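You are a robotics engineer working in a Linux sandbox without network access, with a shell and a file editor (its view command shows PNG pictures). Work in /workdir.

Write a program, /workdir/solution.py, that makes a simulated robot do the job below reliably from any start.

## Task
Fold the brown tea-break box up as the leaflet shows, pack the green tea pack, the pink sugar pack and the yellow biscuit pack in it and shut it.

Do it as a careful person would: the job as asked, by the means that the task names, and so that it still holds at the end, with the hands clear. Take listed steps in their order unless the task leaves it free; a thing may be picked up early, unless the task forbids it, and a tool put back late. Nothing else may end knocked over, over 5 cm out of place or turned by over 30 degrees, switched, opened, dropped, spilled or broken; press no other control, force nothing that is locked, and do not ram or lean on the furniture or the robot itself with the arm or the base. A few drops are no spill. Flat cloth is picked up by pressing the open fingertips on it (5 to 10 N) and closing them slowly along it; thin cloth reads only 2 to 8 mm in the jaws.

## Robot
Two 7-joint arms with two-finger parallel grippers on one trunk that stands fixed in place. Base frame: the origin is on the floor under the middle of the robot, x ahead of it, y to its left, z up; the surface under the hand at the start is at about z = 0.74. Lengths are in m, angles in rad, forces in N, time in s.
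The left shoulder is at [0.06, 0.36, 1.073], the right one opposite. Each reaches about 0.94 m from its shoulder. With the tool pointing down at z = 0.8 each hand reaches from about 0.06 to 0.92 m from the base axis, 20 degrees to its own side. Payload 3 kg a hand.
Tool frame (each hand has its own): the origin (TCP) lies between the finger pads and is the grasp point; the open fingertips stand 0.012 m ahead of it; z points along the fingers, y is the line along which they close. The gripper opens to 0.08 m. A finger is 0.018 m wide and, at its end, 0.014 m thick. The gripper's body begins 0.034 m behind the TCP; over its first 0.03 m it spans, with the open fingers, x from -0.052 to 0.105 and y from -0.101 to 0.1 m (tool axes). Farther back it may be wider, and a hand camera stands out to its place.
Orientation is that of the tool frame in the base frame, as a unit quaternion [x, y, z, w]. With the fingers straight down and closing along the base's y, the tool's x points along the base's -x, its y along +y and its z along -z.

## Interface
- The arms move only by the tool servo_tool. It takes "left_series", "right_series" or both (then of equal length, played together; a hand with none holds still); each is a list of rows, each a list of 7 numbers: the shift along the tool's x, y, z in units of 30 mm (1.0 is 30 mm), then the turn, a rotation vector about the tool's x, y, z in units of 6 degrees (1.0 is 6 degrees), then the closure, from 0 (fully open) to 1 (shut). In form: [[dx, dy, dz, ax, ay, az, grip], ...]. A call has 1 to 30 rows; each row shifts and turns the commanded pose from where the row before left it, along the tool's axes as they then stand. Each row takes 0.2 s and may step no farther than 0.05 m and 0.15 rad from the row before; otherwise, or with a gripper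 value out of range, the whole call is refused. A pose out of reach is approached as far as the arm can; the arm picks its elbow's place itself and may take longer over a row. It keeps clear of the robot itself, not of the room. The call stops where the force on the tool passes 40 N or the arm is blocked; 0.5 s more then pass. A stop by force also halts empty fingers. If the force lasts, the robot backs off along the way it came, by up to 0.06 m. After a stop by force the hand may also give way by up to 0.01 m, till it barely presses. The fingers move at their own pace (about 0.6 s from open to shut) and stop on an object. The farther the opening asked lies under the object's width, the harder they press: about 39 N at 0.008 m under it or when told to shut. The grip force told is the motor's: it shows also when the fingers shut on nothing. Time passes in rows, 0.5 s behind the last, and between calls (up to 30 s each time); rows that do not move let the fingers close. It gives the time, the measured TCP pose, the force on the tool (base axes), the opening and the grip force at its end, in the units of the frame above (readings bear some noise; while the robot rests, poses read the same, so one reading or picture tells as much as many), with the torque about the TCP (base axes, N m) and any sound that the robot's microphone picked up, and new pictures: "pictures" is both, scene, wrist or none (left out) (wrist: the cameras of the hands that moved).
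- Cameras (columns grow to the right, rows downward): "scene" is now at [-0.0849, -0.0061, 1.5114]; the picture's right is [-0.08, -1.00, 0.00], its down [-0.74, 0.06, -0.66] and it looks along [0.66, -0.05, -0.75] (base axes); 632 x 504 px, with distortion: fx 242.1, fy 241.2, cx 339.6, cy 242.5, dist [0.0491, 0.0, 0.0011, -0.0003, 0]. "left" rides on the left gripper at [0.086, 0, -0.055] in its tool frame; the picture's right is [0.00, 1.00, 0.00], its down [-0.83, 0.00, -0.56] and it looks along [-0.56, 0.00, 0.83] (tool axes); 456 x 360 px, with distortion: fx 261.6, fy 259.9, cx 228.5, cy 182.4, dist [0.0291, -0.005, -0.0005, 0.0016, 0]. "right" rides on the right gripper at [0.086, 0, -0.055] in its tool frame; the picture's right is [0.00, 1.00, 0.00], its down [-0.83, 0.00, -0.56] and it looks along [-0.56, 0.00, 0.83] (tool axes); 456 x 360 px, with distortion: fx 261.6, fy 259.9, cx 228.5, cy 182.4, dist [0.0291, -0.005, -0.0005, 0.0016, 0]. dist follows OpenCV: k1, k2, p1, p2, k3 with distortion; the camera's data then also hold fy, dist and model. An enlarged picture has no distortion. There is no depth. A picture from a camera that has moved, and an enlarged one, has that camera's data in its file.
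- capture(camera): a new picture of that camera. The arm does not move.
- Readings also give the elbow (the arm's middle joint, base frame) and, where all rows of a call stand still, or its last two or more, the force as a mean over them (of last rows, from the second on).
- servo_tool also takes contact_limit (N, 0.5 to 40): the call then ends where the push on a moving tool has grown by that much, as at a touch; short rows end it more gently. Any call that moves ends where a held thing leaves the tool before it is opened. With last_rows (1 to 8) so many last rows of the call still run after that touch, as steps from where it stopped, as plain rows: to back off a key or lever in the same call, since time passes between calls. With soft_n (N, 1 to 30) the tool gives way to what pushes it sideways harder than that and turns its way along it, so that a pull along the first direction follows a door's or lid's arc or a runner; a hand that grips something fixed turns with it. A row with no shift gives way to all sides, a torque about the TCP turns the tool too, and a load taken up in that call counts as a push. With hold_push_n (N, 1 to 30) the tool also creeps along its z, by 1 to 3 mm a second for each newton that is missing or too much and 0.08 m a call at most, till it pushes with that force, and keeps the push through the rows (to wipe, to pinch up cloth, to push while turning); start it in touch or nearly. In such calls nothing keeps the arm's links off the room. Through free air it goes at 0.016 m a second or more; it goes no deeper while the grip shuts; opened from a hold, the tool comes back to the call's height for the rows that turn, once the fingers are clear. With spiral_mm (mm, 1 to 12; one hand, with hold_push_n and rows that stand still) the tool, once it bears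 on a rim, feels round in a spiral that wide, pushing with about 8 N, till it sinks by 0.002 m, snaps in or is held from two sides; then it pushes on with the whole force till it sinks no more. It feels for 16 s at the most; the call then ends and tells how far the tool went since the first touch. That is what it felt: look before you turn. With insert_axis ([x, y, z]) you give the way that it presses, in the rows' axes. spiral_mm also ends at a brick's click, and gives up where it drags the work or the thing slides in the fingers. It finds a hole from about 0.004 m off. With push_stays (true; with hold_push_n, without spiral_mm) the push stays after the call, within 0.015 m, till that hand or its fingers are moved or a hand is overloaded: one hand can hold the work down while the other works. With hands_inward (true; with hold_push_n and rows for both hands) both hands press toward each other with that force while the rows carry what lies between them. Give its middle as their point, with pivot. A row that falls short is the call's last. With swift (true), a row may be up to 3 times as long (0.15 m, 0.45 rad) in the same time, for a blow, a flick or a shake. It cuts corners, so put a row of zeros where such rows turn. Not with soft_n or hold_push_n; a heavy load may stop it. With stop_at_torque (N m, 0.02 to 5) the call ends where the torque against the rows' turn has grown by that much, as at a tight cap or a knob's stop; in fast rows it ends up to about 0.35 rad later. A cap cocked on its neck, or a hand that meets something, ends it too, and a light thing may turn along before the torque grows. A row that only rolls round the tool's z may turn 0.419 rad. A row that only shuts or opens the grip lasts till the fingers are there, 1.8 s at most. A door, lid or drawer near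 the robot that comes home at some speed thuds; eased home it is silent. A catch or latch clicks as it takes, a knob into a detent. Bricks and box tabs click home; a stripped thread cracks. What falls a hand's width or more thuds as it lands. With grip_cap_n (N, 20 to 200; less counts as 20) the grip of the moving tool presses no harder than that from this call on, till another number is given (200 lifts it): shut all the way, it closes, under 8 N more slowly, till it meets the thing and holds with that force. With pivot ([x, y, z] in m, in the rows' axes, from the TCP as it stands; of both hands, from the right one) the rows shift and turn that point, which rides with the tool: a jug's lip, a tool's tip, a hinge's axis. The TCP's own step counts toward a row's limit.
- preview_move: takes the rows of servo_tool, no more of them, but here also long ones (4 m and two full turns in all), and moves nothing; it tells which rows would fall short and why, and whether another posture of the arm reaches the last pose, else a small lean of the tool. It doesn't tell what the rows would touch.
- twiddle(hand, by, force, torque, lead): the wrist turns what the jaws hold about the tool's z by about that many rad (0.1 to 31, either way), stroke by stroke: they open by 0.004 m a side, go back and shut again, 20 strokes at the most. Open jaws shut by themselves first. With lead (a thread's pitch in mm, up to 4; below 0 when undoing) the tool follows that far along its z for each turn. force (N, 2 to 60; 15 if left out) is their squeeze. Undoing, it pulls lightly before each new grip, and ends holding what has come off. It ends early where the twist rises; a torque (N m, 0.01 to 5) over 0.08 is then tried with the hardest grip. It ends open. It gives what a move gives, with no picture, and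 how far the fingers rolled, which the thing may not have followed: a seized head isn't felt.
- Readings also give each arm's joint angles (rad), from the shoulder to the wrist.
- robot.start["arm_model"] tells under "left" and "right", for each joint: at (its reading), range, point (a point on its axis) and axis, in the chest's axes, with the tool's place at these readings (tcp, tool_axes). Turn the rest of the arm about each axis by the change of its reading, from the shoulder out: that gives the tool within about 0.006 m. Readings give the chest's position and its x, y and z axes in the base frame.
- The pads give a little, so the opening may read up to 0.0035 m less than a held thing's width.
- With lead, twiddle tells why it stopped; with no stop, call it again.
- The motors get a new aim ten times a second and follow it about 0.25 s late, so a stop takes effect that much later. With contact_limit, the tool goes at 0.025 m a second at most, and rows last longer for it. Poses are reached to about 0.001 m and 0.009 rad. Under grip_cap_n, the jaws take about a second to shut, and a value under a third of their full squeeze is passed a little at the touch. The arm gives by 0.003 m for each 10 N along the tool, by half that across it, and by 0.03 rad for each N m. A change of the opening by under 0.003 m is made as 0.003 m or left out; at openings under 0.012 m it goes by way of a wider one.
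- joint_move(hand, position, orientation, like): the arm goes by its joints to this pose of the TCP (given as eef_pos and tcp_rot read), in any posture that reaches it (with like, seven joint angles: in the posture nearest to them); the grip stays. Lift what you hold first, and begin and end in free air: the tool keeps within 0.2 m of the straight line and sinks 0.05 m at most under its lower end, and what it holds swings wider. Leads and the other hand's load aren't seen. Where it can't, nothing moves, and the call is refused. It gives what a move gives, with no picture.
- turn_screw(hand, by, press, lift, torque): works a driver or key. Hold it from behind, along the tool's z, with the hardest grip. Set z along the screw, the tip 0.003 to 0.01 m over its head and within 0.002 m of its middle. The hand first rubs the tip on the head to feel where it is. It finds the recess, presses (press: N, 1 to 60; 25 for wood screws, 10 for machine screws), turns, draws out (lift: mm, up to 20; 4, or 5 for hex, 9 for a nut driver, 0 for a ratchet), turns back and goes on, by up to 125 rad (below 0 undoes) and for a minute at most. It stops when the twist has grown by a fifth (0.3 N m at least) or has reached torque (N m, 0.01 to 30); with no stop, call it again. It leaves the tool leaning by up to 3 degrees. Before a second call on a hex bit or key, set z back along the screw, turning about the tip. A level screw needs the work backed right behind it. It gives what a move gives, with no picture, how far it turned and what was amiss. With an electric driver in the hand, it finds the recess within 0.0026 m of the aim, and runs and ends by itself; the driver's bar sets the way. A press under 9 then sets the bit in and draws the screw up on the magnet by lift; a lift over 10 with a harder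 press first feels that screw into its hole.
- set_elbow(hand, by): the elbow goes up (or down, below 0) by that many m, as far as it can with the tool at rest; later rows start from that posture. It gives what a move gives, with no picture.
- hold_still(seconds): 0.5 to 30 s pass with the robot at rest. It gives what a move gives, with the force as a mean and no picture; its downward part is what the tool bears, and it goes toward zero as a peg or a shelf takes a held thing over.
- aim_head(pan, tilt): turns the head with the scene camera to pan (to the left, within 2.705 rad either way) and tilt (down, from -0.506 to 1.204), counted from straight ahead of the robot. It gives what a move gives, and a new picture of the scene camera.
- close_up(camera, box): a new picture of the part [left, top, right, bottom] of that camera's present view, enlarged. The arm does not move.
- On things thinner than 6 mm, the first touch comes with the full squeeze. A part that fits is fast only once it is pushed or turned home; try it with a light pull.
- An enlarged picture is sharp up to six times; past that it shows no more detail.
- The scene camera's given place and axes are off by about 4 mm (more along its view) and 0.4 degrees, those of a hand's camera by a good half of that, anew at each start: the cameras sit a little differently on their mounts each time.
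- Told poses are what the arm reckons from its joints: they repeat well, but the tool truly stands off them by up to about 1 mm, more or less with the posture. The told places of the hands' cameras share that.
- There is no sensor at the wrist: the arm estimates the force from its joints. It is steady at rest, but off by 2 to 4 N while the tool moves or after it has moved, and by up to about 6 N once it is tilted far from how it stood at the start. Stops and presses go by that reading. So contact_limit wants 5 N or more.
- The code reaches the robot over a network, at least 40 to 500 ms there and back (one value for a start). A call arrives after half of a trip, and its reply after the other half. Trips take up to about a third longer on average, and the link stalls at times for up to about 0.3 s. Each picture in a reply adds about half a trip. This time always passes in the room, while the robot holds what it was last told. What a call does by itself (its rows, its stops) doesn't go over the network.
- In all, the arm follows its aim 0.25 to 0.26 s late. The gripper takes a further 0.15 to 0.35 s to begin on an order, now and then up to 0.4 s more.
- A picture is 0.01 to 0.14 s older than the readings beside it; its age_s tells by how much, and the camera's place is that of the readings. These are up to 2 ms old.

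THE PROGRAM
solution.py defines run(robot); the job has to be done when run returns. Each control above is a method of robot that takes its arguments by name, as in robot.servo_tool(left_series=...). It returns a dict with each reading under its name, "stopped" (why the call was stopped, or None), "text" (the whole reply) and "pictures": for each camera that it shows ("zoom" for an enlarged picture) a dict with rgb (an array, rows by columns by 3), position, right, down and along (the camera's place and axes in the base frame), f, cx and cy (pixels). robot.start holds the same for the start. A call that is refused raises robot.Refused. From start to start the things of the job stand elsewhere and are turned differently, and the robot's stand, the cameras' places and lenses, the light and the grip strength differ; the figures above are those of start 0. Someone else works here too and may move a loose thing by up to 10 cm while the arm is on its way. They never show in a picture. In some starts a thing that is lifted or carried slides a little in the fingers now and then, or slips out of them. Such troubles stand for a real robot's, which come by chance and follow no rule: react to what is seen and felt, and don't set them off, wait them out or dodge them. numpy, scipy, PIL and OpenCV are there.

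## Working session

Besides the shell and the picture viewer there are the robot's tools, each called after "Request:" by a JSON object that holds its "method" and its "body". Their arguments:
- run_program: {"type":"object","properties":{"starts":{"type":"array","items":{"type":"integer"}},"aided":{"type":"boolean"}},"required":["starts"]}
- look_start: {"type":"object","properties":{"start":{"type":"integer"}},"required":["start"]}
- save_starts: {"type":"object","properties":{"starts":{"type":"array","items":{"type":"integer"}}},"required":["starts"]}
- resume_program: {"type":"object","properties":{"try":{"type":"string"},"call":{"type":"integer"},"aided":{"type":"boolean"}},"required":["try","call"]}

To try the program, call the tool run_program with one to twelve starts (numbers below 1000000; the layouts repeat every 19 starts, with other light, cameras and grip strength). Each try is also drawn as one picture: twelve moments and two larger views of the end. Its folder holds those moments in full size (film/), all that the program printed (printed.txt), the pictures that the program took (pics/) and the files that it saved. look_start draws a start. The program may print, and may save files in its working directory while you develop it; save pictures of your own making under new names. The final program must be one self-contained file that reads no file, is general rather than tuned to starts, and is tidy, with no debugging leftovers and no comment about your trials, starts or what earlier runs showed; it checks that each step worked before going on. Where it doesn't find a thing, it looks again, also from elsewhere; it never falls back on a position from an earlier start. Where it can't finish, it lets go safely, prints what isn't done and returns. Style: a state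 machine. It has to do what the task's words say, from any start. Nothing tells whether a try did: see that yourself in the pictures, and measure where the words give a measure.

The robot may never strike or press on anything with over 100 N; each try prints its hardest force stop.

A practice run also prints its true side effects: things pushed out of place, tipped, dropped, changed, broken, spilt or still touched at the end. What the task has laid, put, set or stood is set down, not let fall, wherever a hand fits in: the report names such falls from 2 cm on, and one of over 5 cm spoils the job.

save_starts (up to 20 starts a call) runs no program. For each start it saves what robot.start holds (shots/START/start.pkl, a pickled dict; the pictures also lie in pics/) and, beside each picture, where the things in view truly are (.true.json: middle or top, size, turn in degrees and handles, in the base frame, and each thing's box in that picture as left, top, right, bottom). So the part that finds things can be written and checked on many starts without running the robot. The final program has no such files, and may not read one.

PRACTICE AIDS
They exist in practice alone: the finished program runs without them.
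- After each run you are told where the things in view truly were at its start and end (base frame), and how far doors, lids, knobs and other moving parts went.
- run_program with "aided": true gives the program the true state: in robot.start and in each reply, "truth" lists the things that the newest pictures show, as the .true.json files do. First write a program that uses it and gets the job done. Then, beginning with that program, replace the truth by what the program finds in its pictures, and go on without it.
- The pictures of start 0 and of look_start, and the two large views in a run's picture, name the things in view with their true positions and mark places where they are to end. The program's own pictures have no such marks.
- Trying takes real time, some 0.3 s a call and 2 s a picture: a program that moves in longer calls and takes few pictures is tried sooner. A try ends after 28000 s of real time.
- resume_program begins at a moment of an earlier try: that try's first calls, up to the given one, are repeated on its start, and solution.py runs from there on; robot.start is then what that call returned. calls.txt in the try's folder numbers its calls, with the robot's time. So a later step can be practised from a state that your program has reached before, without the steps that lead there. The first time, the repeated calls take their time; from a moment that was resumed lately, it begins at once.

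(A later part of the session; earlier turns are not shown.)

Request:
{"method": "run_program", "body": {"starts": [39,40,41,42,43,48,49,50,51,52,54,55], "aided": true}}

```text
start 39: the program ran to its end; ended at 724 s after 421 calls; force stops 1, the hardest at 40 N; side effects: none; picture: runs/094_start39/film.png
truly, at the start (base frame, m): brown tea-break box middle [0.456, 0.022, 0.741], turned -88.0 degrees; green tea pack middle [0.764, 0.262, 0.749], turned 165.0 degrees; brown tea-break box inside top [0.46, 0.022, 0.743], turned -88.0 degrees; pink sugar pack middle [0.527, -0.311, 0.748], turned -104.0 degrees; yellow biscuit pack middle [0.62, -0.225, 0.749], turned 92.0 degrees; brown tea-break box left lid wing middle [0.633, 0.142, 0.741], turned to 0.0 degrees (shut 90.0, open 0.0); brown tea-break box left back ear middle [0.541, 0.15, 0.741], turned to 0.0 degrees (shut 90.0, open 0.0); brown tea-break box right inner wall middle [0.462, -0.182, 0.741], turned to 0.0 degrees (shut 90.0, open 0.0); brown tea-break box right wall top middle [0.461, -0.148, 0.741], turned to 0.0 degrees (shut 90.0, open 0.0); brown tea-break box left inner wall middle [0.45, 0.226, 0.741], turned to 0.0 degrees (shut 90.0, open 0.0); brown tea-break box left wall top middle [0.451, 0.191, 0.741], turned to 0.0 degrees (shut 90.0, open 0.0); brown tea-break box right back ear middle [0.549, -0.102, 0.741], turned to 0.0 degrees (shut 90.0, open 0.0); brown tea-break box lid middle [0.635, 0.027, 0.741], turned to -0.0 degrees (shut 90.0, open 0.0); brown tea-break box left outer wall middle [0.452, 0.157, 0.741], turned to -0.0 degrees (shut 90.0, open 0.0); brown tea-break box right outer wall middle [0.46, -0.113, 0.741], turned to -0.0 degrees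 (shut 90.0, open 0.0); brown tea-break box tuck flap middle [0.721, 0.029, 0.741], turned to -0.0 degrees (shut 90.0, open 0.0)
truly, at the end (base frame, m): brown tea-break box middle [0.525, 0.001, 0.741], turned -91.0 degrees; thumb nut middle [0.575, 0.52, 0.747], turned -90.0 degrees; cup sign middle [0.666, 0.515, 0.795], turned -90.0 degrees; thumb nut middle [0.575, 0.6, 0.747], turned -90.0 degrees; brown tea-break box left wall top middle [0.527, 0.101, 0.805], turned to 82.1 degrees (shut 90.0, open 0.0); brown tea-break box right wall top middle [0.524, -0.099, 0.805], turned to 83.0 degrees (shut 90.0, open 0.0); brown tea-break box left front ear middle [0.494, 0.101, 0.772], turned to 89.5 degrees (shut 90.0, open 0.0); brown tea-break box right front ear middle [0.491, -0.099, 0.772], turned to 89.5 degrees (shut 90.0, open 0.0); brown tea-break box left outer wall middle [0.527, 0.104, 0.773], turned to 89.6 degrees (shut 90.0, open 0.0); brown tea-break box right outer wall middle [0.524, -0.103, 0.773], turned to 89.6 degrees (shut 90.0, open 0.0); brown tea-break box left inner wall middle [0.527, 0.097, 0.774], turned to 97.2 degrees (shut 90.0, open 0.0); brown tea-break box right inner wall middle [0.524, -0.096, 0.774], turned to 96.3 degrees (shut 90.0, open 0.0); brown tea-break box left lid wing middle [0.527, 0.093, 0.779], turned to 89.1 degrees (shut 90.0, open 0.0); brown tea-break box right lid wing middle [0.525, -0.092, 0.779], turned to 89.1 degrees (shut 90.0, open 0.0); strainer middle [0.665, 0.615, 0.752], turned -90.0 degrees; brown tea-break box lid middle [0.526, 0.001, 0.802], turned to 91.2 degrees (shut 90.0, open 0.0)
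truly, parts that move: brown tea-break box left lid wing turns from 90 (shut) to 0 (open) degrees: 0 at the start, 0 to 141 on the way, 89.1 at the end; brown tea-break box left back ear turns from 90 (shut) to 0 (open) degrees: 0 at the start, -68.3 to 142.9 on the way, 89.5 at the end; brown tea-break box right inner wall turns from 90 (shut) to 0 (open) degrees: 0 at the start, 0 to 109.2 on the way, 96.3 at the end; brown tea-break box right wall top turns from 90 (shut) to 0 (open) degrees: 0 at the start, 0 to 98.1 on the way, 83 at the end; brown tea-break box left inner wall turns from 90 (shut) to 0 (open) degrees: 0 at the start, -0.1 to 109.7 on the way, 97.2 at the end; brown tea-break box left wall top turns from 90 (shut) to 0 (open) degrees: 0 at the start, -0.6 to 97.6 on the way, 82.1 at the end; brown tea-break box right back ear turns from 90 (shut) to 0 (open) degrees: 0 at the start, -68.3 to 146.4 on the way, 89.5 at the end; brown tea-break box lid turns from 90 (shut) to 0 (open) degrees: -0 at the start, -27 to 91.3 on the way, 91.2 at the end

start 40: the program ran to its end; ended at 788 s after 433 calls; force stops 0; side effects: none; picture: runs/094_start40/film.png
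truly, at the start (base frame, m): brown tea-break box middle [0.526, -0.035, 0.741], turned 116.0 degrees; green tea pack middle [0.789, 0.237, 0.749], turned 81.0 degrees; brown tea-break box inside top [0.522, -0.037, 0.743], turned 116.0 degrees; pink sugar pack middle [0.643, -0.342, 0.748], turned 58.0 degrees; yellow biscuit pack middle [0.472, -0.312, 0.749], turned 63.0 degrees; brown tea-break box right wall top middle [0.452, 0.118, 0.741], turned to 0.0 degrees (shut 90.0, open 0.0); brown tea-break box right front ear middle [0.551, 0.117, 0.741], turned to -0.0 degrees (shut 90.0, open 0.0); brown tea-break box right inner wall middle [0.437, 0.149, 0.741], turned to 0.0 degrees (shut 90.0, open 0.0); brown tea-break box right outer wall middle [0.467, 0.086, 0.741], turned to -0.0 degrees (shut 90.0, open 0.0); brown tea-break box right back ear middle [0.39, 0.04, 0.741], turned to 0.0 degrees (shut 90.0, open 0.0); brown tea-break box front wall middle [0.607, 0.004, 0.741], turned to 0.0 degrees (shut 90.0, open 0.0); brown tea-break box left lid wing middle [0.414, -0.217, 0.741], turned to 0.0 degrees (shut 90.0, open 0.0); brown tea-break box left back ear middle [0.5, -0.188, 0.741], turned to 0.0 degrees (shut 90.0, open 0.0); brown tea-break box back wall middle [0.444, -0.075, 0.741], turned to -0.0 degrees (shut 90.0, open 0.0); brown tea-break box right lid wing middle [0.313, -0.01, 0.741], turned to 0.0 degrees (shut 90.0, open 0.0); brown tea-break box left wall top middle [0.6, -0.188, 0.741], turned to 0.0 degrees (shut 90.0, open 0.0)
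truly, at the end (base frame, m): brown tea-break box middle [0.523, 0.0, 0.741], turned -90.0 degrees; thumb nut middle [0.575, 0.42, 0.747], turned -90.0 degrees; thumb nut middle [0.575, 0.5, 0.747], turned -90.0 degrees; cup sign middle [0.666, 0.415, 0.795], turned -90.0 degrees; strainer middle [0.665, 0.515, 0.752], turned -90.0 degrees; brown tea-break box right wall top middle [0.522, -0.101, 0.805], turned to 81.8 degrees (shut 90.0, open 0.0); brown tea-break box left wall top middle [0.524, 0.1, 0.805], turned to 87.6 degrees (shut 90.0, open 0.0); brown tea-break box right front ear middle [0.489, -0.1, 0.772], turned to 89.5 degrees (shut 90.0, open 0.0); brown tea-break box left front ear middle [0.491, 0.1, 0.772], turned to 89.5 degrees (shut 90.0, open 0.0); brown tea-break box right outer wall middle [0.522, -0.104, 0.773], turned to 89.6 degrees (shut 90.0, open 0.0); brown tea-break box left outer wall middle [0.524, 0.103, 0.773], turned to 89.6 degrees (shut 90.0, open 0.0); drain funnel middle [0.765, 0.415, 0.778], turned -90.0 degrees; brown tea-break box right inner wall middle [0.522, -0.097, 0.774], turned to 97.5 degrees (shut 90.0, open 0.0); brown tea-break box right lid wing middle [0.523, -0.093, 0.779], turned to 89.1 degrees (shut 90.0, open 0.0); brown tea-break box left inner wall middle [0.524, 0.096, 0.774], turned to 91.8 degrees (shut 90.0, open 0.0); brown tea-break box left lid wing middle [0.525, 0.092, 0.779], turned to 89.1 degrees (shut 90.0, open 0.0)
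truly, parts that move: brown tea-break box right wall top turns from 90 (shut) to 0 (open) degrees: 0 at the start, 0 to 98.3 on the way, 81.8 at the end; brown tea-break box right front ear turns from 90 (shut) to 0 (open) degrees: -0 at the start, -0.1 to 154.1 on the way, 89.5 at the end; brown tea-break box right inner wall turns from 90 (shut) to 0 (open) degrees: 0 at the start, 0 to 109.8 on the way, 97.5 at the end; brown tea-break box right outer wall turns from 90 (shut) to 0 (open) degrees: -0 at the start, -1.2 to 90.4 on the way, 89.6 at the end; brown tea-break box right back ear turns from 90 (shut) to 0 (open) degrees: 0 at the start, -74.1 to 143.9 on the way, 89.5 at the end; brown tea-break box front wall turns from 90 (shut) to 0 (open) degrees: 0 at the start, 0 to 119.2 on the way, 89.3 at the end; brown tea-break box left lid wing turns from 90 (shut) to 0 (open) degrees: 0 at the start, 0 to 139.7 on the way, 89.1 at the end; brown tea-break box left back ear turns from 90 (shut) to 0 (open) degrees: 0 at the start, -74.1 to 142.9 on the way, 89.6 at the end

start 41: the program ran to its end; ended at 95 s after 56 calls; force stops 0; side effects: none; picture: runs/094_start41/film.png
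truly, at the start (base frame, m): brown tea-break box middle [0.419, -0.13, 0.741], turned -73.0 degrees; green tea pack middle [0.444, 0.196, 0.749], turned -1.0 degrees; brown tea-break box inside top [0.423, -0.129, 0.743], turned -73.0 degrees; pink sugar pack middle [0.538, -0.447, 0.748], turned 158.0 degrees; yellow biscuit pack middle [0.374, -0.449, 0.749], turned 27.0 degrees; brown tea-break box right inner wall middle [0.477, -0.325, 0.741], turned to 0.0 degrees (shut 90.0, open 0.0); brown tea-break box right wall top middle [0.467, -0.293, 0.741], turned to 0.0 degrees (shut 90.0, open 0.0); brown tea-break box tuck flap middle [0.673, -0.054, 0.741], turned to -0.0 degrees (shut 90.0, open 0.0); brown tea-break box right outer wall middle [0.457, -0.259, 0.741], turned to -0.0 degrees (shut 90.0, open 0.0); brown tea-break box right front ear middle [0.369, -0.276, 0.741], turned to -0.0 degrees (shut 90.0, open 0.0); brown tea-break box left lid wing middle [0.559, 0.032, 0.741], turned to 0.0 degrees (shut 90.0, open 0.0); brown tea-break box lid middle [0.591, -0.079, 0.741], turned to -0.0 degrees (shut 90.0, open 0.0); brown tea-break box right back ear middle [0.54, -0.225, 0.741], turned to 0.0 degrees (shut 90.0, open 0.0); brown tea-break box back wall middle [0.506, -0.104, 0.741], turned to -0.0 degrees (shut 90.0, open 0.0); brown tea-break box left back ear middle [0.468, 0.017, 0.741], turned to 0.0 degrees (shut 90.0, open 0.0); brown tea-break box right lid wing middle [0.624, -0.189, 0.741], turned to 0.0 degrees (shut 90.0, open 0.0)
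truly, at the end (base frame, m): brown tea-break box middle [0.419, -0.13, 0.741], turned -73.0 degrees; green tea pack middle [0.38, 0.19, 0.749], turned 1.0 degrees; brown tea-break box inside top [0.423, -0.129, 0.743], turned -73.0 degrees; pink sugar pack middle [0.538, -0.447, 0.748], turned 158.0 degrees; yellow biscuit pack middle [0.374, -0.449, 0.749], turned 27.0 degrees; brown tea-break box left inner wall middle [0.361, 0.066, 0.741], turned to 0.0 degrees (shut 90.0, open 0.0); brown tea-break box left wall top middle [0.371, 0.033, 0.741], turned to 0.0 degrees (shut 90.0, open 0.0); brown tea-break box left outer wall middle [0.38, 0.0, 0.741], turned to -0.0 degrees (shut 90.0, open 0.0); brown tea-break box left back ear middle [0.468, 0.017, 0.741], turned to 0.0 degrees (shut 90.0, open 0.0); brown tea-break box left front ear middle [0.297, -0.034, 0.741], turned to -0.0 degrees (shut 90.0, open 0.0); brown tea-break box right inner wall middle [0.477, -0.325, 0.741], turned to 0.0 degrees (shut 90.0, open 0.0); brown tea-break box left lid wing middle [0.559, 0.032, 0.741], turned to 0.0 degrees (shut 90.0, open 0.0); brown tea-break box right wall top middle [0.467, -0.293, 0.741], turned to 0.0 degrees (shut 90.0, open 0.0); brown tea-break box right outer wall middle [0.457, -0.259, 0.741], turned to -0.0 degrees (shut 90.0, open 0.0); brown tea-break box right front ear middle [0.369, -0.276, 0.741], turned to -0.0 degrees (shut 90.0, open 0.0); brown tea-break box right back ear middle [0.54, -0.225, 0.741], turned to 0.0 degrees (shut 90.0, open 0.0)
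truly, parts that move: brown tea-break box right inner wall turns from 90 (shut) to 0 (open) degrees: 0 at the start, 0 to 0 on the way, 0 at the end; brown tea-break box right wall top turns from 90 (shut) to 0 (open) degrees: 0 at the start, 0 to 0 on the way, 0 at the end; brown tea-break box tuck flap turns from 90 (shut) to 0 (open) degrees: -0 at the start, -0 to -0 on the way, -0 at the end; brown tea-break box right outer wall turns from 90 (shut) to 0 (open) degrees: -0 at the start, -0 to -0 on the way, -0 at the end; brown tea-break box right front ear turns from 90 (shut) to 0 (open) degrees: -0 at the start, -0 to -0 on the way, -0 at the end; brown tea-break box left lid wing turns from 90 (shut) to 0 (open) degrees: 0 at the start, 0 to 0 on the way, 0 at the end; brown tea-break box lid turns from 90 (shut) to 0 (open) degrees: -0 at the start, -0 to -0 on the way, -0 at the end; brown tea-break box right back ear turns from 90 (shut) to 0 (open) degrees: 0 at the start, 0 to 0 on the way, 0 at the end

start 42: the program ran to its end; ended at 832 s after 482 calls; force stops 3, the hardest at 47 N; side effects: tea mailer flap is still touched; tea mailer lid is still touched; picture: runs/094_start42/film.png
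truly, at the start (base frame, m): brown tea-break box middle [0.442, -0.062, 0.741], turned -64.0 degrees; green tea pack middle [0.605, 0.24, 0.749], turned 82.0 degrees; brown tea-break box inside top [0.446, -0.061, 0.743], turned -64.0 degrees; pink sugar pack middle [0.526, -0.414, 0.748], turned 31.0 degrees; yellow biscuit pack middle [0.403, -0.355, 0.749], turned -42.0 degrees; brown tea-break box left back ear middle [0.468, 0.09, 0.741], turned to 0.0 degrees (shut 90.0, open 0.0); brown tea-break box back wall middle [0.524, -0.023, 0.741], turned to -0.0 degrees (shut 90.0, open 0.0); brown tea-break box left outer wall middle [0.384, 0.059, 0.741], turned to -0.0 degrees (shut 90.0, open 0.0); brown tea-break box left lid wing middle [0.554, 0.12, 0.741], turned to 0.0 degrees (shut 90.0, open 0.0); brown tea-break box right inner wall middle [0.531, -0.246, 0.741], turned to 0.0 degrees (shut 90.0, open 0.0); brown tea-break box left wall top middle [0.369, 0.091, 0.741], turned to 0.0 degrees (shut 90.0, open 0.0); brown tea-break box lid middle [0.604, 0.015, 0.741], turned to -0.0 degrees (shut 90.0, open 0.0); brown tea-break box left inner wall middle [0.354, 0.122, 0.741], turned to 0.0 degrees (shut 90.0, open 0.0); brown tea-break box right wall top middle [0.516, -0.216, 0.741], turned to 0.0 degrees (shut 90.0, open 0.0); brown tea-break box left front ear middle [0.307, 0.013, 0.741], turned to -0.0 degrees (shut 90.0, open 0.0); brown tea-break box front wall middle [0.361, -0.102, 0.741], turned to 0.0 degrees (shut 90.0, open 0.0)
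truly, at the end (base frame, m): brown tea-break box middle [0.452, 0.006, 0.742], turned -96.0 degrees; green tea pack middle [0.454, -0.043, 0.752], turned 174.0 degrees; brown tea-break box inside top [0.456, 0.006, 0.743], turned -96.0 degrees; pink sugar pack middle [0.463, 0.07, 0.752], turned -6.0 degrees; yellow biscuit pack middle [0.465, 0.018, 0.752], turned -6.0 degrees; brown tea-break box tuck flap middle [0.458, 0.006, 0.886], turned to 135.7 degrees (shut 90.0, open 0.0); brown tea-break box lid middle [0.489, 0.002, 0.858], turned to 19.4 degrees (shut 90.0, open 0.0); brown tea-break box right lid wing middle [0.457, -0.091, 0.851], turned to 80.5 degrees (shut 90.0, open 0.0); brown tea-break box right wall top middle [0.441, -0.093, 0.805], turned to 84.1 degrees (shut 90.0, open 0.0); brown tea-break box back wall middle [0.51, 0.0, 0.773], turned to 91.1 degrees (shut 90.0, open 0.0); brown tea-break box right inner wall middle [0.442, -0.09, 0.774], turned to 95.2 degrees (shut 90.0, open 0.0); brown tea-break box right outer wall middle [0.441, -0.097, 0.773], turned to 89.6 degrees (shut 90.0, open 0.0); brown tea-break box left lid wing middle [0.478, 0.102, 0.851], turned to 76.0 degrees (shut 90.0, open 0.0); brown tea-break box front wall middle [0.393, 0.013, 0.773], turned to 90.6 degrees (shut 90.0, open 0.0); brown tea-break box left wall top middle [0.462, 0.106, 0.804], turned to 94.9 degrees (shut 90.0, open 0.0); brown tea-break box left inner wall middle [0.462, 0.103, 0.773], turned to 85.4 degrees (shut 90.0, open 0.0)
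truly, parts that move: brown tea-break box left back ear turns from 90 (shut) to 0 (open) degrees: 0 at the start, -67.7 to 143.6 on the way, 89.5 at the end; brown tea-break box back wall turns from 90 (shut) to 0 (open) degrees: -0 at the start, -0 to 159 on the way, 91.1 at the end; brown tea-break box left outer wall turns from 90 (shut) to 0 (open) degrees: -0 at the start, -1.3 to 90.4 on the way, 89.6 at the end; brown tea-break box left lid wing turns from 90 (shut) to 0 (open) degrees: 0 at the start, 0 to 139.5 on the way, 76 at the end; brown tea-break box right inner wall turns from 90 (shut) to 0 (open) degrees: 0 at the start, 0 to 106.5 on the way, 95.2 at the end; brown tea-break box left wall top turns from 90 (shut) to 0 (open) degrees: 0 at the start, -0.7 to 97.7 on the way, 94.9 at the end; brown tea-break box lid turns from 90 (shut) to 0 (open) degrees: -0 at the start, -26 to 19.4 on the way, 19.4 at the end; brown tea-break box left inner wall turns from 90 (shut) to 0 (open) degrees: 0 at the start, -0.1 to 109 on the way, 85.4 at the end

start 43: the program ran to its end; ended at 773 s after 423 calls; force stops 0; side effects: none; picture: runs/094_start43/film.png
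truly, at the start (base frame, m): brown tea-break box middle [0.421, -0.01, 0.741], turned -57.0 degrees; green tea pack middle [0.688, 0.282, 0.749], turned 126.0 degrees; brown tea-break box inside top [0.425, -0.008, 0.743], turned -57.0 degrees; pink sugar pack middle [0.599, -0.285, 0.748], turned 155.0 degrees; yellow biscuit pack middle [0.361, -0.294, 0.749], turned -59.0 degrees; brown tea-break box right inner wall middle [0.532, -0.181, 0.741], turned to 0.0 degrees (shut 90.0, open 0.0); brown tea-break box lid middle [0.572, 0.088, 0.741], turned to -0.0 degrees (shut 90.0, open 0.0); brown tea-break box right wall top middle [0.513, -0.152, 0.741], turned to 0.0 degrees (shut 90.0, open 0.0); brown tea-break box right front ear middle [0.415, -0.164, 0.741], turned to -0.0 degrees (shut 90.0, open 0.0); brown tea-break box left lid wing middle [0.51, 0.185, 0.741], turned to 0.0 degrees (shut 90.0, open 0.0); brown tea-break box tuck flap middle [0.644, 0.134, 0.741], turned to -0.0 degrees (shut 90.0, open 0.0); brown tea-break box back wall middle [0.498, 0.039, 0.741], turned to -0.0 degrees (shut 90.0, open 0.0); brown tea-break box right outer wall middle [0.495, -0.123, 0.741], turned to -0.0 degrees (shut 90.0, open 0.0); brown tea-break box left back ear middle [0.428, 0.145, 0.741], turned to 0.0 degrees (shut 90.0, open 0.0); brown tea-break box right lid wing middle [0.635, -0.009, 0.741], turned to 0.0 degrees (shut 90.0, open 0.0); brown tea-break box right back ear middle [0.565, -0.067, 0.741], turned to 0.0 degrees (shut 90.0, open 0.0)
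truly, at the end (base frame, m): brown tea-break box middle [0.525, 0.0, 0.741], turned -91.0 degrees; thumb nut middle [0.525, 0.47, 0.747], turned -90.0 degrees; cup sign middle [0.616, 0.465, 0.795], turned -90.0 degrees; thumb nut middle [0.525, 0.55, 0.747], turned -90.0 degrees; strainer middle [0.615, 0.565, 0.752], turned -90.0 degrees; brown tea-break box left wall top middle [0.526, 0.101, 0.805], turned to 84.1 degrees (shut 90.0, open 0.0); brown tea-break box right wall top middle [0.524, -0.1, 0.805], turned to 81.7 degrees (shut 90.0, open 0.0); drain bottle middle [0.715, 0.565, 0.8], turned -90.0 degrees; brown tea-break box left front ear middle [0.493, 0.101, 0.772], turned to 89.5 degrees (shut 90.0, open 0.0); brown tea-break box right front ear middle [0.491, -0.099, 0.772], turned to 89.5 degrees (shut 90.0, open 0.0); brown tea-break box left outer wall middle [0.526, 0.104, 0.773], turned to 89.6 degrees (shut 90.0, open 0.0); brown tea-break box right outer wall middle [0.524, -0.103, 0.773], turned to 89.6 degrees (shut 90.0, open 0.0); brown tea-break box left inner wall middle [0.526, 0.097, 0.774], turned to 95.2 degrees (shut 90.0, open 0.0); brown tea-break box right inner wall middle [0.524, -0.096, 0.774], turned to 97.6 degrees (shut 90.0, open 0.0); brown tea-break box left lid wing middle [0.527, 0.093, 0.779], turned to 89.1 degrees (shut 90.0, open 0.0); brown tea-break box right lid wing middle [0.525, -0.092, 0.779], turned to 89.1 degrees (shut 90.0, open 0.0)
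truly, parts that move: brown tea-break box right inner wall turns from 90 (shut) to 0 (open) degrees: 0 at the start, 0 to 103.6 on the way, 97.6 at the end; brown tea-break box lid turns from 90 (shut) to 0 (open) degrees: -0 at the start, -26 to 91.5 on the way, 91.5 at the end; brown tea-break box right wall top turns from 90 (shut) to 0 (open) degrees: 0 at the start, 0 to 98.7 on the way, 81.7 at the end; brown tea-break box right front ear turns from 90 (shut) to 0 (open) degrees: -0 at the start, -0 to 152 on the way, 89.5 at the end; brown tea-break box left lid wing turns from 90 (shut) to 0 (open) degrees: 0 at the start, 0 to 140.2 on the way, 89.1 at the end; brown tea-break box tuck flap turns from 90 (shut) to 0 (open) degrees: -0 at the start, -2.4 to 116.3 on the way, 88.1 at the end; brown tea-break box back wall turns from 90 (shut) to 0 (open) degrees: -0 at the start, -0 to 159.2 on the way, 90.8 at the end; brown tea-break box right outer wall turns from 90 (shut) to 0 (open) degrees: -0 at the start, -1.5 to 90.4 on the way, 89.6 at the end

start 48: the program ran to its end; ended at 877 s after 409 calls; force stops 0; side effects: none; picture: runs/094_start48/film.png
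truly, at the start (base frame, m): brown tea-break box middle [0.559, -0.005, 0.741], turned -91.0 degrees; green tea pack middle [0.782, 0.238, 0.749], turned -105.0 degrees; brown tea-break box inside top [0.563, -0.005, 0.743], turned -91.0 degrees; pink sugar pack middle [0.757, -0.319, 0.748], turned -133.0 degrees; yellow biscuit pack middle [0.626, -0.339, 0.749], turned -69.0 degrees; brown tea-break box left outer wall middle [0.562, 0.13, 0.741], turned to -0.0 degrees (shut 90.0, open 0.0); brown tea-break box left wall top middle [0.563, 0.165, 0.741], turned to 0.0 degrees (shut 90.0, open 0.0); brown tea-break box left front ear middle [0.473, 0.124, 0.741], turned to -0.0 degrees (shut 90.0, open 0.0); brown tea-break box left inner wall middle [0.564, 0.199, 0.741], turned to 0.0 degrees (shut 90.0, open 0.0); brown tea-break box right inner wall middle [0.554, -0.209, 0.741], turned to 0.0 degrees (shut 90.0, open 0.0); brown tea-break box left back ear middle [0.651, 0.119, 0.741], turned to 0.0 degrees (shut 90.0, open 0.0); brown tea-break box front wall middle [0.468, -0.002, 0.741], turned to 0.0 degrees (shut 90.0, open 0.0); brown tea-break box right wall top middle [0.554, -0.175, 0.741], turned to 0.0 degrees (shut 90.0, open 0.0); brown tea-break box right front ear middle [0.466, -0.129, 0.741], turned to -0.0 degrees (shut 90.0, open 0.0); brown tea-break box right outer wall middle [0.555, -0.14, 0.741], turned to -0.0 degrees (shut 90.0, open 0.0); brown tea-break box back wall middle [0.649, -0.007, 0.741], turned to -0.0 degrees (shut 90.0, open 0.0)
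truly, at the end (base frame, m): brown tea-break box middle [0.526, 0.0, 0.741], turned -91.0 degrees; thumb nut middle [0.675, 0.52, 0.747], turned -90.0 degrees; brown tea-break box right wall top middle [0.524, -0.1, 0.805], turned to 83.0 degrees (shut 90.0, open 0.0); brown tea-break box left wall top middle [0.528, 0.101, 0.805], turned to 84.2 degrees (shut 90.0, open 0.0); brown tea-break box left front ear middle [0.495, 0.101, 0.772], turned to 89.5 degrees (shut 90.0, open 0.0); brown tea-break box right front ear middle [0.491, -0.099, 0.772], turned to 89.5 degrees (shut 90.0, open 0.0); brown tea-break box right outer wall middle [0.524, -0.103, 0.773], turned to 89.6 degrees (shut 90.0, open 0.0); brown tea-break box left outer wall middle [0.528, 0.104, 0.773], turned to 89.6 degrees (shut 90.0, open 0.0); brown tea-break box right inner wall middle [0.524, -0.096, 0.774], turned to 96.3 degrees (shut 90.0, open 0.0); brown tea-break box left inner wall middle [0.528, 0.097, 0.774], turned to 95.1 degrees (shut 90.0, open 0.0); brown tea-break box right lid wing middle [0.525, -0.092, 0.779], turned to 89.1 degrees (shut 90.0, open 0.0); brown tea-break box left lid wing middle [0.529, 0.093, 0.779], turned to 89.1 degrees (shut 90.0, open 0.0); thumb nut middle [0.675, 0.6, 0.747], turned -90.0 degrees; brown tea-break box lid middle [0.526, 0.0, 0.802], turned to 91.5 degrees (shut 90.0, open 0.0); brown tea-break box front wall middle [0.467, 0.002, 0.773], turned to 89.4 degrees (shut 90.0, open 0.0); brown tea-break box tuck flap middle [0.47, 0.001, 0.772], turned to 88.1 degrees (shut 90.0, open 0.0)
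truly, parts that move: brown tea-break box left outer wall turns from 90 (shut) to 0 (open) degrees: -0 at the start, -1.1 to 90.4 on the way, 89.6 at the end; brown tea-break box left wall top turns from 90 (shut) to 0 (open) degrees: 0 at the start, -0.6 to 98.2 on the way, 84.2 at the end; brown tea-break box left front ear turns from 90 (shut) to 0 (open) degrees: -0 at the start, -0 to 155.1 on the way, 89.5 at the end; brown tea-break box left inner wall turns from 90 (shut) to 0 (open) degrees: 0 at the start, 0 to 104.5 on the way, 95.1 at the end; brown tea-break box right inner wall turns from 90 (shut) to 0 (open) degrees: 0 at the start, 0 to 110 on the way, 96.3 at the end; brown tea-break box left back ear turns from 90 (shut) to 0 (open) degrees: 0 at the start, -76.8 to 146.1 on the way, 89.6 at the end; brown tea-break box front wall turns from 90 (shut) to 0 (open) degrees: 0 at the start, 0 to 119.5 on the way, 89.4 at the end; brown tea-break box right wall top turns from 90 (shut) to 0 (open) degrees: 0 at the start, 0 to 98.9 on the way, 83 at the end

start 49: the program ran to its end; ended at 839 s after 435 calls; force stops 0; side effects: none; picture: runs/094_start49/film.png
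truly, at the start (base frame, m): brown tea-break box middle [0.51, -0.074, 0.741], turned -72.0 degrees; green tea pack middle [0.558, 0.268, 0.749], turned -17.0 degrees; brown tea-break box inside top [0.514, -0.072, 0.743], turned -72.0 degrees; pink sugar pack middle [0.596, -0.395, 0.748], turned -33.0 degrees; yellow biscuit pack middle [0.424, -0.356, 0.749], turned -88.0 degrees; brown tea-break box left lid wing middle [0.646, 0.091, 0.741], turned to 0.0 degrees (shut 90.0, open 0.0); brown tea-break box right front ear middle [0.464, -0.221, 0.741], turned to -0.0 degrees (shut 90.0, open 0.0); brown tea-break box left back ear middle [0.556, 0.074, 0.741], turned to 0.0 degrees (shut 90.0, open 0.0); brown tea-break box lid middle [0.681, -0.019, 0.741], turned to -0.0 degrees (shut 90.0, open 0.0); box leaflet middle [0.911, 0.061, 0.873], turned -88.0 degrees; brown tea-break box tuck flap middle [0.762, 0.007, 0.741], turned to -0.0 degrees (shut 90.0, open 0.0); brown tea-break box right wall top middle [0.562, -0.235, 0.741], turned to 0.0 degrees (shut 90.0, open 0.0); brown tea-break box right inner wall middle [0.572, -0.268, 0.741], turned to 0.0 degrees (shut 90.0, open 0.0); brown tea-break box right outer wall middle [0.551, -0.202, 0.741], turned to -0.0 degrees (shut 90.0, open 0.0); brown tea-break box back wall middle [0.596, -0.046, 0.741], turned to -0.0 degrees (shut 90.0, open 0.0); brown tea-break box front wall middle [0.424, -0.101, 0.741], turned to 0.0 degrees (shut 90.0, open 0.0)
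truly, at the end (base frame, m): brown tea-break box middle [0.525, 0.001, 0.741], turned -90.0 degrees; thumb nut middle [0.575, 0.52, 0.747], turned -90.0 degrees; cup sign middle [0.666, 0.515, 0.795], turned -90.0 degrees; thumb nut middle [0.575, 0.6, 0.747], turned -90.0 degrees; brown tea-break box left wall top middle [0.525, 0.101, 0.805], turned to 87.3 degrees (shut 90.0, open 0.0); brown tea-break box right wall top middle [0.525, -0.099, 0.805], turned to 80.7 degrees (shut 90.0, open 0.0); brown tea-break box left front ear middle [0.492, 0.101, 0.772], turned to 89.5 degrees (shut 90.0, open 0.0); brown tea-break box left outer wall middle [0.525, 0.105, 0.773], turned to 89.6 degrees (shut 90.0, open 0.0); brown tea-break box right front ear middle [0.492, -0.099, 0.772], turned to 89.5 degrees (shut 90.0, open 0.0); brown tea-break box right outer wall middle [0.525, -0.102, 0.773], turned to 89.6 degrees (shut 90.0, open 0.0); brown tea-break box left inner wall middle [0.525, 0.098, 0.774], turned to 92.0 degrees (shut 90.0, open 0.0); brown tea-break box left lid wing middle [0.526, 0.094, 0.779], turned to 89.1 degrees (shut 90.0, open 0.0); brown tea-break box right inner wall middle [0.525, -0.095, 0.775], turned to 98.6 degrees (shut 90.0, open 0.0); brown tea-break box right lid wing middle [0.526, -0.091, 0.779], turned to 89.1 degrees (shut 90.0, open 0.0); strainer middle [0.665, 0.615, 0.752], turned -90.0 degrees; brown tea-break box lid middle [0.525, 0.001, 0.802], turned to 91.5 degrees (shut 90.0, open 0.0)
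truly, parts that move: brown tea-break box left lid wing turns from 90 (shut) to 0 (open) degrees: 0 at the start, 0 to 138.8 on the way, 89.1 at the end; brown tea-break box right front ear turns from 90 (shut) to 0 (open) degrees: -0 at the start, -0 to 152.6 on the way, 89.5 at the end; brown tea-break box left back ear turns from 90 (shut) to 0 (open) degrees: 0 at the start, -73.4 to 145.8 on the way, 89.5 at the end; brown tea-break box lid turns from 90 (shut) to 0 (open) degrees: -0 at the start, -27 to 91.5 on the way, 91.5 at the end; brown tea-break box tuck flap turns from 90 (shut) to 0 (open) degrees: -0 at the start, -1 to 123.2 on the way, 88.1 at the end; brown tea-break box right wall top turns from 90 (shut) to 0 (open) degrees: 0 at the start, 0 to 99.3 on the way, 80.7 at the end; brown tea-break box right inner wall turns from 90 (shut) to 0 (open) degrees: 0 at the start, 0 to 111.1 on the way, 98.6 at the end; brown tea-break box right outer wall turns from 90 (shut) to 0 (open) degrees: -0 at the start, -1.5 to 90.2 on the way, 89.6 at the end

start 50: the program ran to its end; ended at 835 s after 420 calls; force stops 2, the hardest at 40 N; side effects: none; picture: runs/094_start50/film.png
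truly, at the start (base frame, m): brown tea-break box middle [0.427, -0.144, 0.741], turned -127.0 degrees; green tea pack middle [0.665, 0.224, 0.749], turned 97.0 degrees; brown tea-break box inside top [0.43, -0.147, 0.743], turned -127.0 degrees; pink sugar pack middle [0.526, -0.462, 0.748], turned 160.0 degrees; yellow biscuit pack middle [0.399, -0.417, 0.749], turned 112.0 degrees; brown tea-break box left inner wall middle [0.551, 0.018, 0.741], turned to 0.0 degrees (shut 90.0, open 0.0); brown tea-break box left wall top middle [0.53, -0.01, 0.741], turned to 0.0 degrees (shut 90.0, open 0.0); brown tea-break box left outer wall middle [0.509, -0.037, 0.741], turned to -0.0 degrees (shut 90.0, open 0.0); box leaflet middle [0.816, -0.063, 0.873], turned -91.0 degrees; brown tea-break box left back ear middle [0.574, -0.098, 0.741], turned to 0.0 degrees (shut 90.0, open 0.0); brown tea-break box left front ear middle [0.433, 0.01, 0.741], turned to -0.0 degrees (shut 90.0, open 0.0); brown tea-break box right lid wing middle [0.5, -0.346, 0.741], turned to 0.0 degrees (shut 90.0, open 0.0); brown tea-break box left lid wing middle [0.64, -0.162, 0.741], turned to 0.0 degrees (shut 90.0, open 0.0); brown tea-break box right back ear middle [0.421, -0.299, 0.741], turned to 0.0 degrees (shut 90.0, open 0.0); brown tea-break box back wall middle [0.499, -0.2, 0.741], turned to -0.0 degrees (shut 90.0, open 0.0); brown tea-break box tuck flap middle [0.637, -0.305, 0.741], turned to -0.0 degrees (shut 90.0, open 0.0)
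truly, at the end (base frame, m): brown tea-break box middle [0.5, 0.001, 0.741], turned -91.0 degrees; cup sign middle [0.566, 0.465, 0.795], turned -90.0 degrees; thumb nut middle [0.475, 0.47, 0.747], turned -90.0 degrees; thumb nut middle [0.475, 0.55, 0.747], turned -90.0 degrees; drain funnel middle [0.665, 0.465, 0.778], turned -90.0 degrees; strainer middle [0.565, 0.565, 0.752], turned -90.0 degrees; drain bottle middle [0.665, 0.565, 0.8], turned -90.0 degrees; brown tea-break box left wall top middle [0.502, 0.101, 0.805], turned to 87.0 degrees (shut 90.0, open 0.0); brown tea-break box right wall top middle [0.499, -0.099, 0.805], turned to 81.4 degrees (shut 90.0, open 0.0); brown tea-break box left front ear middle [0.469, 0.102, 0.772], turned to 89.5 degrees (shut 90.0, open 0.0); brown tea-break box left outer wall middle [0.502, 0.104, 0.773], turned to 89.6 degrees (shut 90.0, open 0.0); brown tea-break box right outer wall middle [0.498, -0.103, 0.773], turned to 89.6 degrees (shut 90.0, open 0.0); brown tea-break box right front ear middle [0.465, -0.099, 0.772], turned to 89.5 degrees (shut 90.0, open 0.0); brown tea-break box left inner wall middle [0.502, 0.097, 0.774], turned to 92.3 degrees (shut 90.0, open 0.0); brown tea-break box left lid wing middle [0.503, 0.093, 0.779], turned to 89.1 degrees (shut 90.0, open 0.0); brown tea-break box right inner wall middle [0.499, -0.096, 0.775], turned to 97.8 degrees (shut 90.0, open 0.0)
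truly, parts that move: brown tea-break box left inner wall turns from 90 (shut) to 0 (open) degrees: 0 at the start, -0.1 to 110.9 on the way, 92.3 at the end; brown tea-break box left wall top turns from 90 (shut) to 0 (open) degrees: 0 at the start, -0.6 to 98.2 on the way, 87 at the end; brown tea-break box left outer wall turns from 90 (shut) to 0 (open) degrees: -0 at the start, -1.7 to 90.4 on the way, 89.6 at the end; brown tea-break box left back ear turns from 90 (shut) to 0 (open) degrees: 0 at the start, -73.2 to 147.8 on the way, 89.5 at the end; brown tea-break box left front ear turns from 90 (shut) to 0 (open) degrees: -0 at the start, -0 to 152.1 on the way, 89.5 at the end; brown tea-break box right lid wing turns from 90 (shut) to 0 (open) degrees: 0 at the start, 0 to 141.9 on the way, 89.1 at the end; brown tea-break box left lid wing turns from 90 (shut) to 0 (open) degrees: 0 at the start, 0 to 138.4 on the way, 89.1 at the end; brown tea-break box right back ear turns from 90 (shut) to 0 (open) degrees: 0 at the start, -73.2 to 146 on the way, 89.5 at the end

start 51: the program ran to its end; ended at 894 s after 408 calls; force stops 1, the hardest at 40 N; side effects: none; picture: runs/094_start51/film.png
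truly, at the start (base frame, m): brown tea-break box middle [0.435, 0.0, 0.741], turned -61.0 degrees; green tea pack middle [0.575, 0.346, 0.749], turned 166.0 degrees; brown tea-break box inside top [0.439, 0.002, 0.743], turned -61.0 degrees; pink sugar pack middle [0.736, -0.255, 0.748], turned -8.0 degrees; yellow biscuit pack middle [0.498, -0.413, 0.749], turned -154.0 degrees; brown tea-break box tuck flap middle [0.667, 0.127, 0.741], turned to -0.0 degrees (shut 90.0, open 0.0); brown tea-break box lid middle [0.592, 0.086, 0.741], turned to -0.0 degrees (shut 90.0, open 0.0); brown tea-break box left lid wing middle [0.538, 0.188, 0.741], turned to 0.0 degrees (shut 90.0, open 0.0); box leaflet middle [0.873, 0.037, 0.873], turned -90.0 degrees; brown tea-break box right lid wing middle [0.648, -0.015, 0.741], turned to 0.0 degrees (shut 90.0, open 0.0); brown tea-break box back wall middle [0.515, 0.043, 0.741], turned to -0.0 degrees (shut 90.0, open 0.0); brown tea-break box right front ear middle [0.417, -0.154, 0.741], turned to -0.0 degrees (shut 90.0, open 0.0); brown tea-break box left back ear middle [0.453, 0.153, 0.741], turned to 0.0 degrees (shut 90.0, open 0.0); brown tea-break box right inner wall middle [0.533, -0.179, 0.741], turned to 0.0 degrees (shut 90.0, open 0.0); brown tea-break box right wall top middle [0.517, -0.149, 0.741], turned to 0.0 degrees (shut 90.0, open 0.0); brown tea-break box right outer wall middle [0.5, -0.119, 0.741], turned to -0.0 degrees (shut 90.0, open 0.0)
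truly, at the end (base frame, m): brown tea-break box middle [0.524, 0.001, 0.741], turned -91.0 degrees; thumb nut middle [0.525, 0.52, 0.747], turned -90.0 degrees; cup sign middle [0.616, 0.515, 0.795], turned -90.0 degrees; thumb nut middle [0.525, 0.6, 0.747], turned -90.0 degrees; brown tea-break box left wall top middle [0.526, 0.101, 0.805], turned to 81.9 degrees (shut 90.0, open 0.0); brown tea-break box right wall top middle [0.522, -0.099, 0.805], turned to 81.0 degrees (shut 90.0, open 0.0); strainer middle [0.615, 0.615, 0.752], turned -90.0 degrees; brown tea-break box left front ear middle [0.493, 0.102, 0.772], turned to 89.5 degrees (shut 90.0, open 0.0); brown tea-break box left outer wall middle [0.526, 0.105, 0.773], turned to 89.6 degrees (shut 90.0, open 0.0); brown tea-break box right front ear middle [0.489, -0.098, 0.772], turned to 89.5 degrees (shut 90.0, open 0.0); brown tea-break box right outer wall middle [0.522, -0.102, 0.773], turned to 89.6 degrees (shut 90.0, open 0.0); brown tea-break box left inner wall middle [0.526, 0.098, 0.774], turned to 97.4 degrees (shut 90.0, open 0.0); brown tea-break box left lid wing middle [0.527, 0.094, 0.779], turned to 89.1 degrees (shut 90.0, open 0.0); brown tea-break box right inner wall middle [0.522, -0.095, 0.775], turned to 98.3 degrees (shut 90.0, open 0.0); brown tea-break box right lid wing middle [0.523, -0.091, 0.779], turned to 89.1 degrees (shut 90.0, open 0.0); drain bottle middle [0.715, 0.615, 0.8], turned -90.0 degrees
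truly, parts that move: brown tea-break box tuck flap turns from 90 (shut) to 0 (open) degrees: -0 at the start, -0.7 to 118.4 on the way, 88.3 at the end; brown tea-break box lid turns from 90 (shut) to 0 (open) degrees: -0 at the start, -25.6 to 91.3 on the way, 91.3 at the end; brown tea-break box left lid wing turns from 90 (shut) to 0 (open) degrees: 0 at the start, 0 to 142 on the way, 89.1 at the end; brown tea-break box right lid wing turns from 90 (shut) to 0 (open) degrees: 0 at the start, 0 to 140.1 on the way, 89.1 at the end; brown tea-break box back wall turns from 90 (shut) to 0 (open) degrees: -0 at the start, -0 to 160.9 on the way, 91 at the end; brown tea-break box right front ear turns from 90 (shut) to 0 (open) degrees: -0 at the start, -0 to 152.4 on the way, 89.5 at the end; brown tea-break box left back ear turns from 90 (shut) to 0 (open) degrees: 0 at the start, -73.7 to 145.4 on the way, 89.5 at the end; brown tea-break box right inner wall turns from 90 (shut) to 0 (open) degrees: 0 at the start, -0.1 to 107.1 on the way, 98.3 at the end

start 52: the program ran to its end; ended at 767 s after 422 calls; force stops 0; side effects: none; picture: runs/094_start52/film.png
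truly, at the start (base frame, m): brown tea-break box middle [0.418, 0.055, 0.741], turned -85.0 degrees; green tea pack middle [0.668, 0.28, 0.749], turned 6.0 degrees; brown tea-break box inside top [0.422, 0.055, 0.743], turned -85.0 degrees; pink sugar pack middle [0.383, -0.297, 0.748], turned -133.0 degrees; yellow biscuit pack middle [0.415, -0.468, 0.749], turned 91.0 degrees; brown tea-break box lid middle [0.597, 0.07, 0.741], turned to -0.0 degrees (shut 90.0, open 0.0); brown tea-break box left lid wing middle [0.588, 0.185, 0.741], turned to 0.0 degrees (shut 90.0, open 0.0); brown tea-break box tuck flap middle [0.682, 0.078, 0.741], turned to -0.0 degrees (shut 90.0, open 0.0); brown tea-break box back wall middle [0.509, 0.063, 0.741], turned to -0.0 degrees (shut 90.0, open 0.0); brown tea-break box left back ear middle [0.496, 0.188, 0.741], turned to 0.0 degrees (shut 90.0, open 0.0); brown tea-break box right lid wing middle [0.608, -0.044, 0.741], turned to 0.0 degrees (shut 90.0, open 0.0); brown tea-break box left outer wall middle [0.407, 0.189, 0.741], turned to -0.0 degrees (shut 90.0, open 0.0); brown tea-break box right back ear middle [0.518, -0.063, 0.741], turned to 0.0 degrees (shut 90.0, open 0.0); brown tea-break box left wall top middle [0.404, 0.224, 0.741], turned to 0.0 degrees (shut 90.0, open 0.0); brown tea-break box left inner wall middle [0.401, 0.258, 0.741], turned to 0.0 degrees (shut 90.0, open 0.0); box leaflet middle [0.835, -0.106, 0.873], turned -96.0 degrees
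truly, at the end (base frame, m): brown tea-break box middle [0.517, 0.0, 0.741], turned -91.0 degrees; thumb nut middle [0.525, 0.47, 0.747], turned -90.0 degrees; cup sign middle [0.616, 0.465, 0.795], turned -90.0 degrees; thumb nut middle [0.525, 0.55, 0.747], turned -90.0 degrees; strainer middle [0.615, 0.565, 0.752], turned -90.0 degrees; drain funnel middle [0.715, 0.465, 0.778], turned -90.0 degrees; brown tea-break box left wall top middle [0.519, 0.1, 0.805], turned to 82.1 degrees (shut 90.0, open 0.0); brown tea-break box right wall top middle [0.515, -0.1, 0.805], turned to 83.4 degrees (shut 90.0, open 0.0); drain bottle middle [0.715, 0.565, 0.8], turned -90.0 degrees; brown tea-break box left front ear middle [0.485, 0.101, 0.772], turned to 89.5 degrees (shut 90.0, open 0.0); brown tea-break box right front ear middle [0.482, -0.099, 0.772], turned to 89.5 degrees (shut 90.0, open 0.0); brown tea-break box right outer wall middle [0.515, -0.103, 0.773], turned to 89.6 degrees (shut 90.0, open 0.0); brown tea-break box left outer wall middle [0.519, 0.104, 0.773], turned to 89.6 degrees (shut 90.0, open 0.0); brown tea-break box left inner wall middle [0.518, 0.097, 0.774], turned to 97.2 degrees (shut 90.0, open 0.0); brown tea-break box right inner wall middle [0.515, -0.096, 0.774], turned to 95.9 degrees (shut 90.0, open 0.0); brown tea-break box left lid wing middle [0.519, 0.093, 0.779], turned to 89.1 degrees (shut 90.0, open 0.0)
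truly, parts that move: brown tea-break box lid turns from 90 (shut) to 0 (open) degrees: -0 at the start, -26.5 to 91.5 on the way, 91.5 at the end; brown tea-break box left lid wing turns from 90 (shut) to 0 (open) degrees: 0 at the start, 0 to 139.6 on the way, 89.1 at the end; brown tea-break box tuck flap turns from 90 (shut) to 0 (open) degrees: -0 at the start, -0.5 to 115.8 on the way, 88.1 at the end; brown tea-break box back wall turns from 90 (shut) to 0 (open) degrees: -0 at the start, -0 to 161.2 on the way, 90.8 at the end; brown tea-break box left back ear turns from 90 (shut) to 0 (open) degrees: 0 at the start, -74.8 to 144.8 on the way, 89.5 at the end; brown tea-break box right lid wing turns from 90 (shut) to 0 (open) degrees: 0 at the start, 0 to 140.2 on the way, 89.1 at the end; brown tea-break box left outer wall turns from 90 (shut) to 0 (open) degrees: -0 at the start, -1.2 to 90.4 on the way, 89.6 at the end; brown tea-break box right back ear turns from 90 (shut) to 0 (open) degrees: 0 at the start, -74.8 to 147.5 on the way, 89.5 at the end

start 54: the program ran to its end; ended at 821 s after 440 calls; force stops 0; side effects: none; picture: runs/094_start54/film.png
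truly, at the start (base frame, m): brown tea-break box middle [0.512, -0.163, 0.741], turned 42.0 degrees; green tea pack middle [0.652, 0.211, 0.749], turned -67.0 degrees; brown tea-break box inside top [0.509, -0.16, 0.743], turned 42.0 degrees; pink sugar pack middle [0.743, -0.332, 0.748], turned -61.0 degrees; yellow biscuit pack middle [0.517, -0.418, 0.749], turned 47.0 degrees; brown tea-break box left front ear middle [0.477, -0.314, 0.741], turned to -0.0 degrees (shut 90.0, open 0.0); brown tea-break box left outer wall middle [0.411, -0.253, 0.741], turned to -0.0 degrees (shut 90.0, open 0.0); brown tea-break box left wall top middle [0.385, -0.276, 0.741], turned to -0.0 degrees (shut 90.0, open 0.0); brown tea-break box left inner wall middle [0.359, -0.299, 0.741], turned to 0.0 degrees (shut 90.0, open 0.0); brown tea-break box left back ear middle [0.358, -0.18, 0.741], turned to 0.0 degrees (shut 90.0, open 0.0); brown tea-break box front wall middle [0.572, -0.231, 0.741], turned to 0.0 degrees (shut 90.0, open 0.0); brown tea-break box right lid wing middle [0.478, 0.048, 0.741], turned to 0.0 degrees (shut 90.0, open 0.0); brown tea-break box tuck flap middle [0.336, 0.035, 0.741], turned to -0.0 degrees (shut 90.0, open 0.0); brown tea-break box lid middle [0.393, -0.029, 0.741], turned to -0.0 degrees (shut 90.0, open 0.0); brown tea-break box back wall middle [0.452, -0.096, 0.741], turned to -0.0 degrees (shut 90.0, open 0.0); brown tea-break box right back ear middle [0.547, -0.013, 0.741], turned to 0.0 degrees (shut 90.0, open 0.0)
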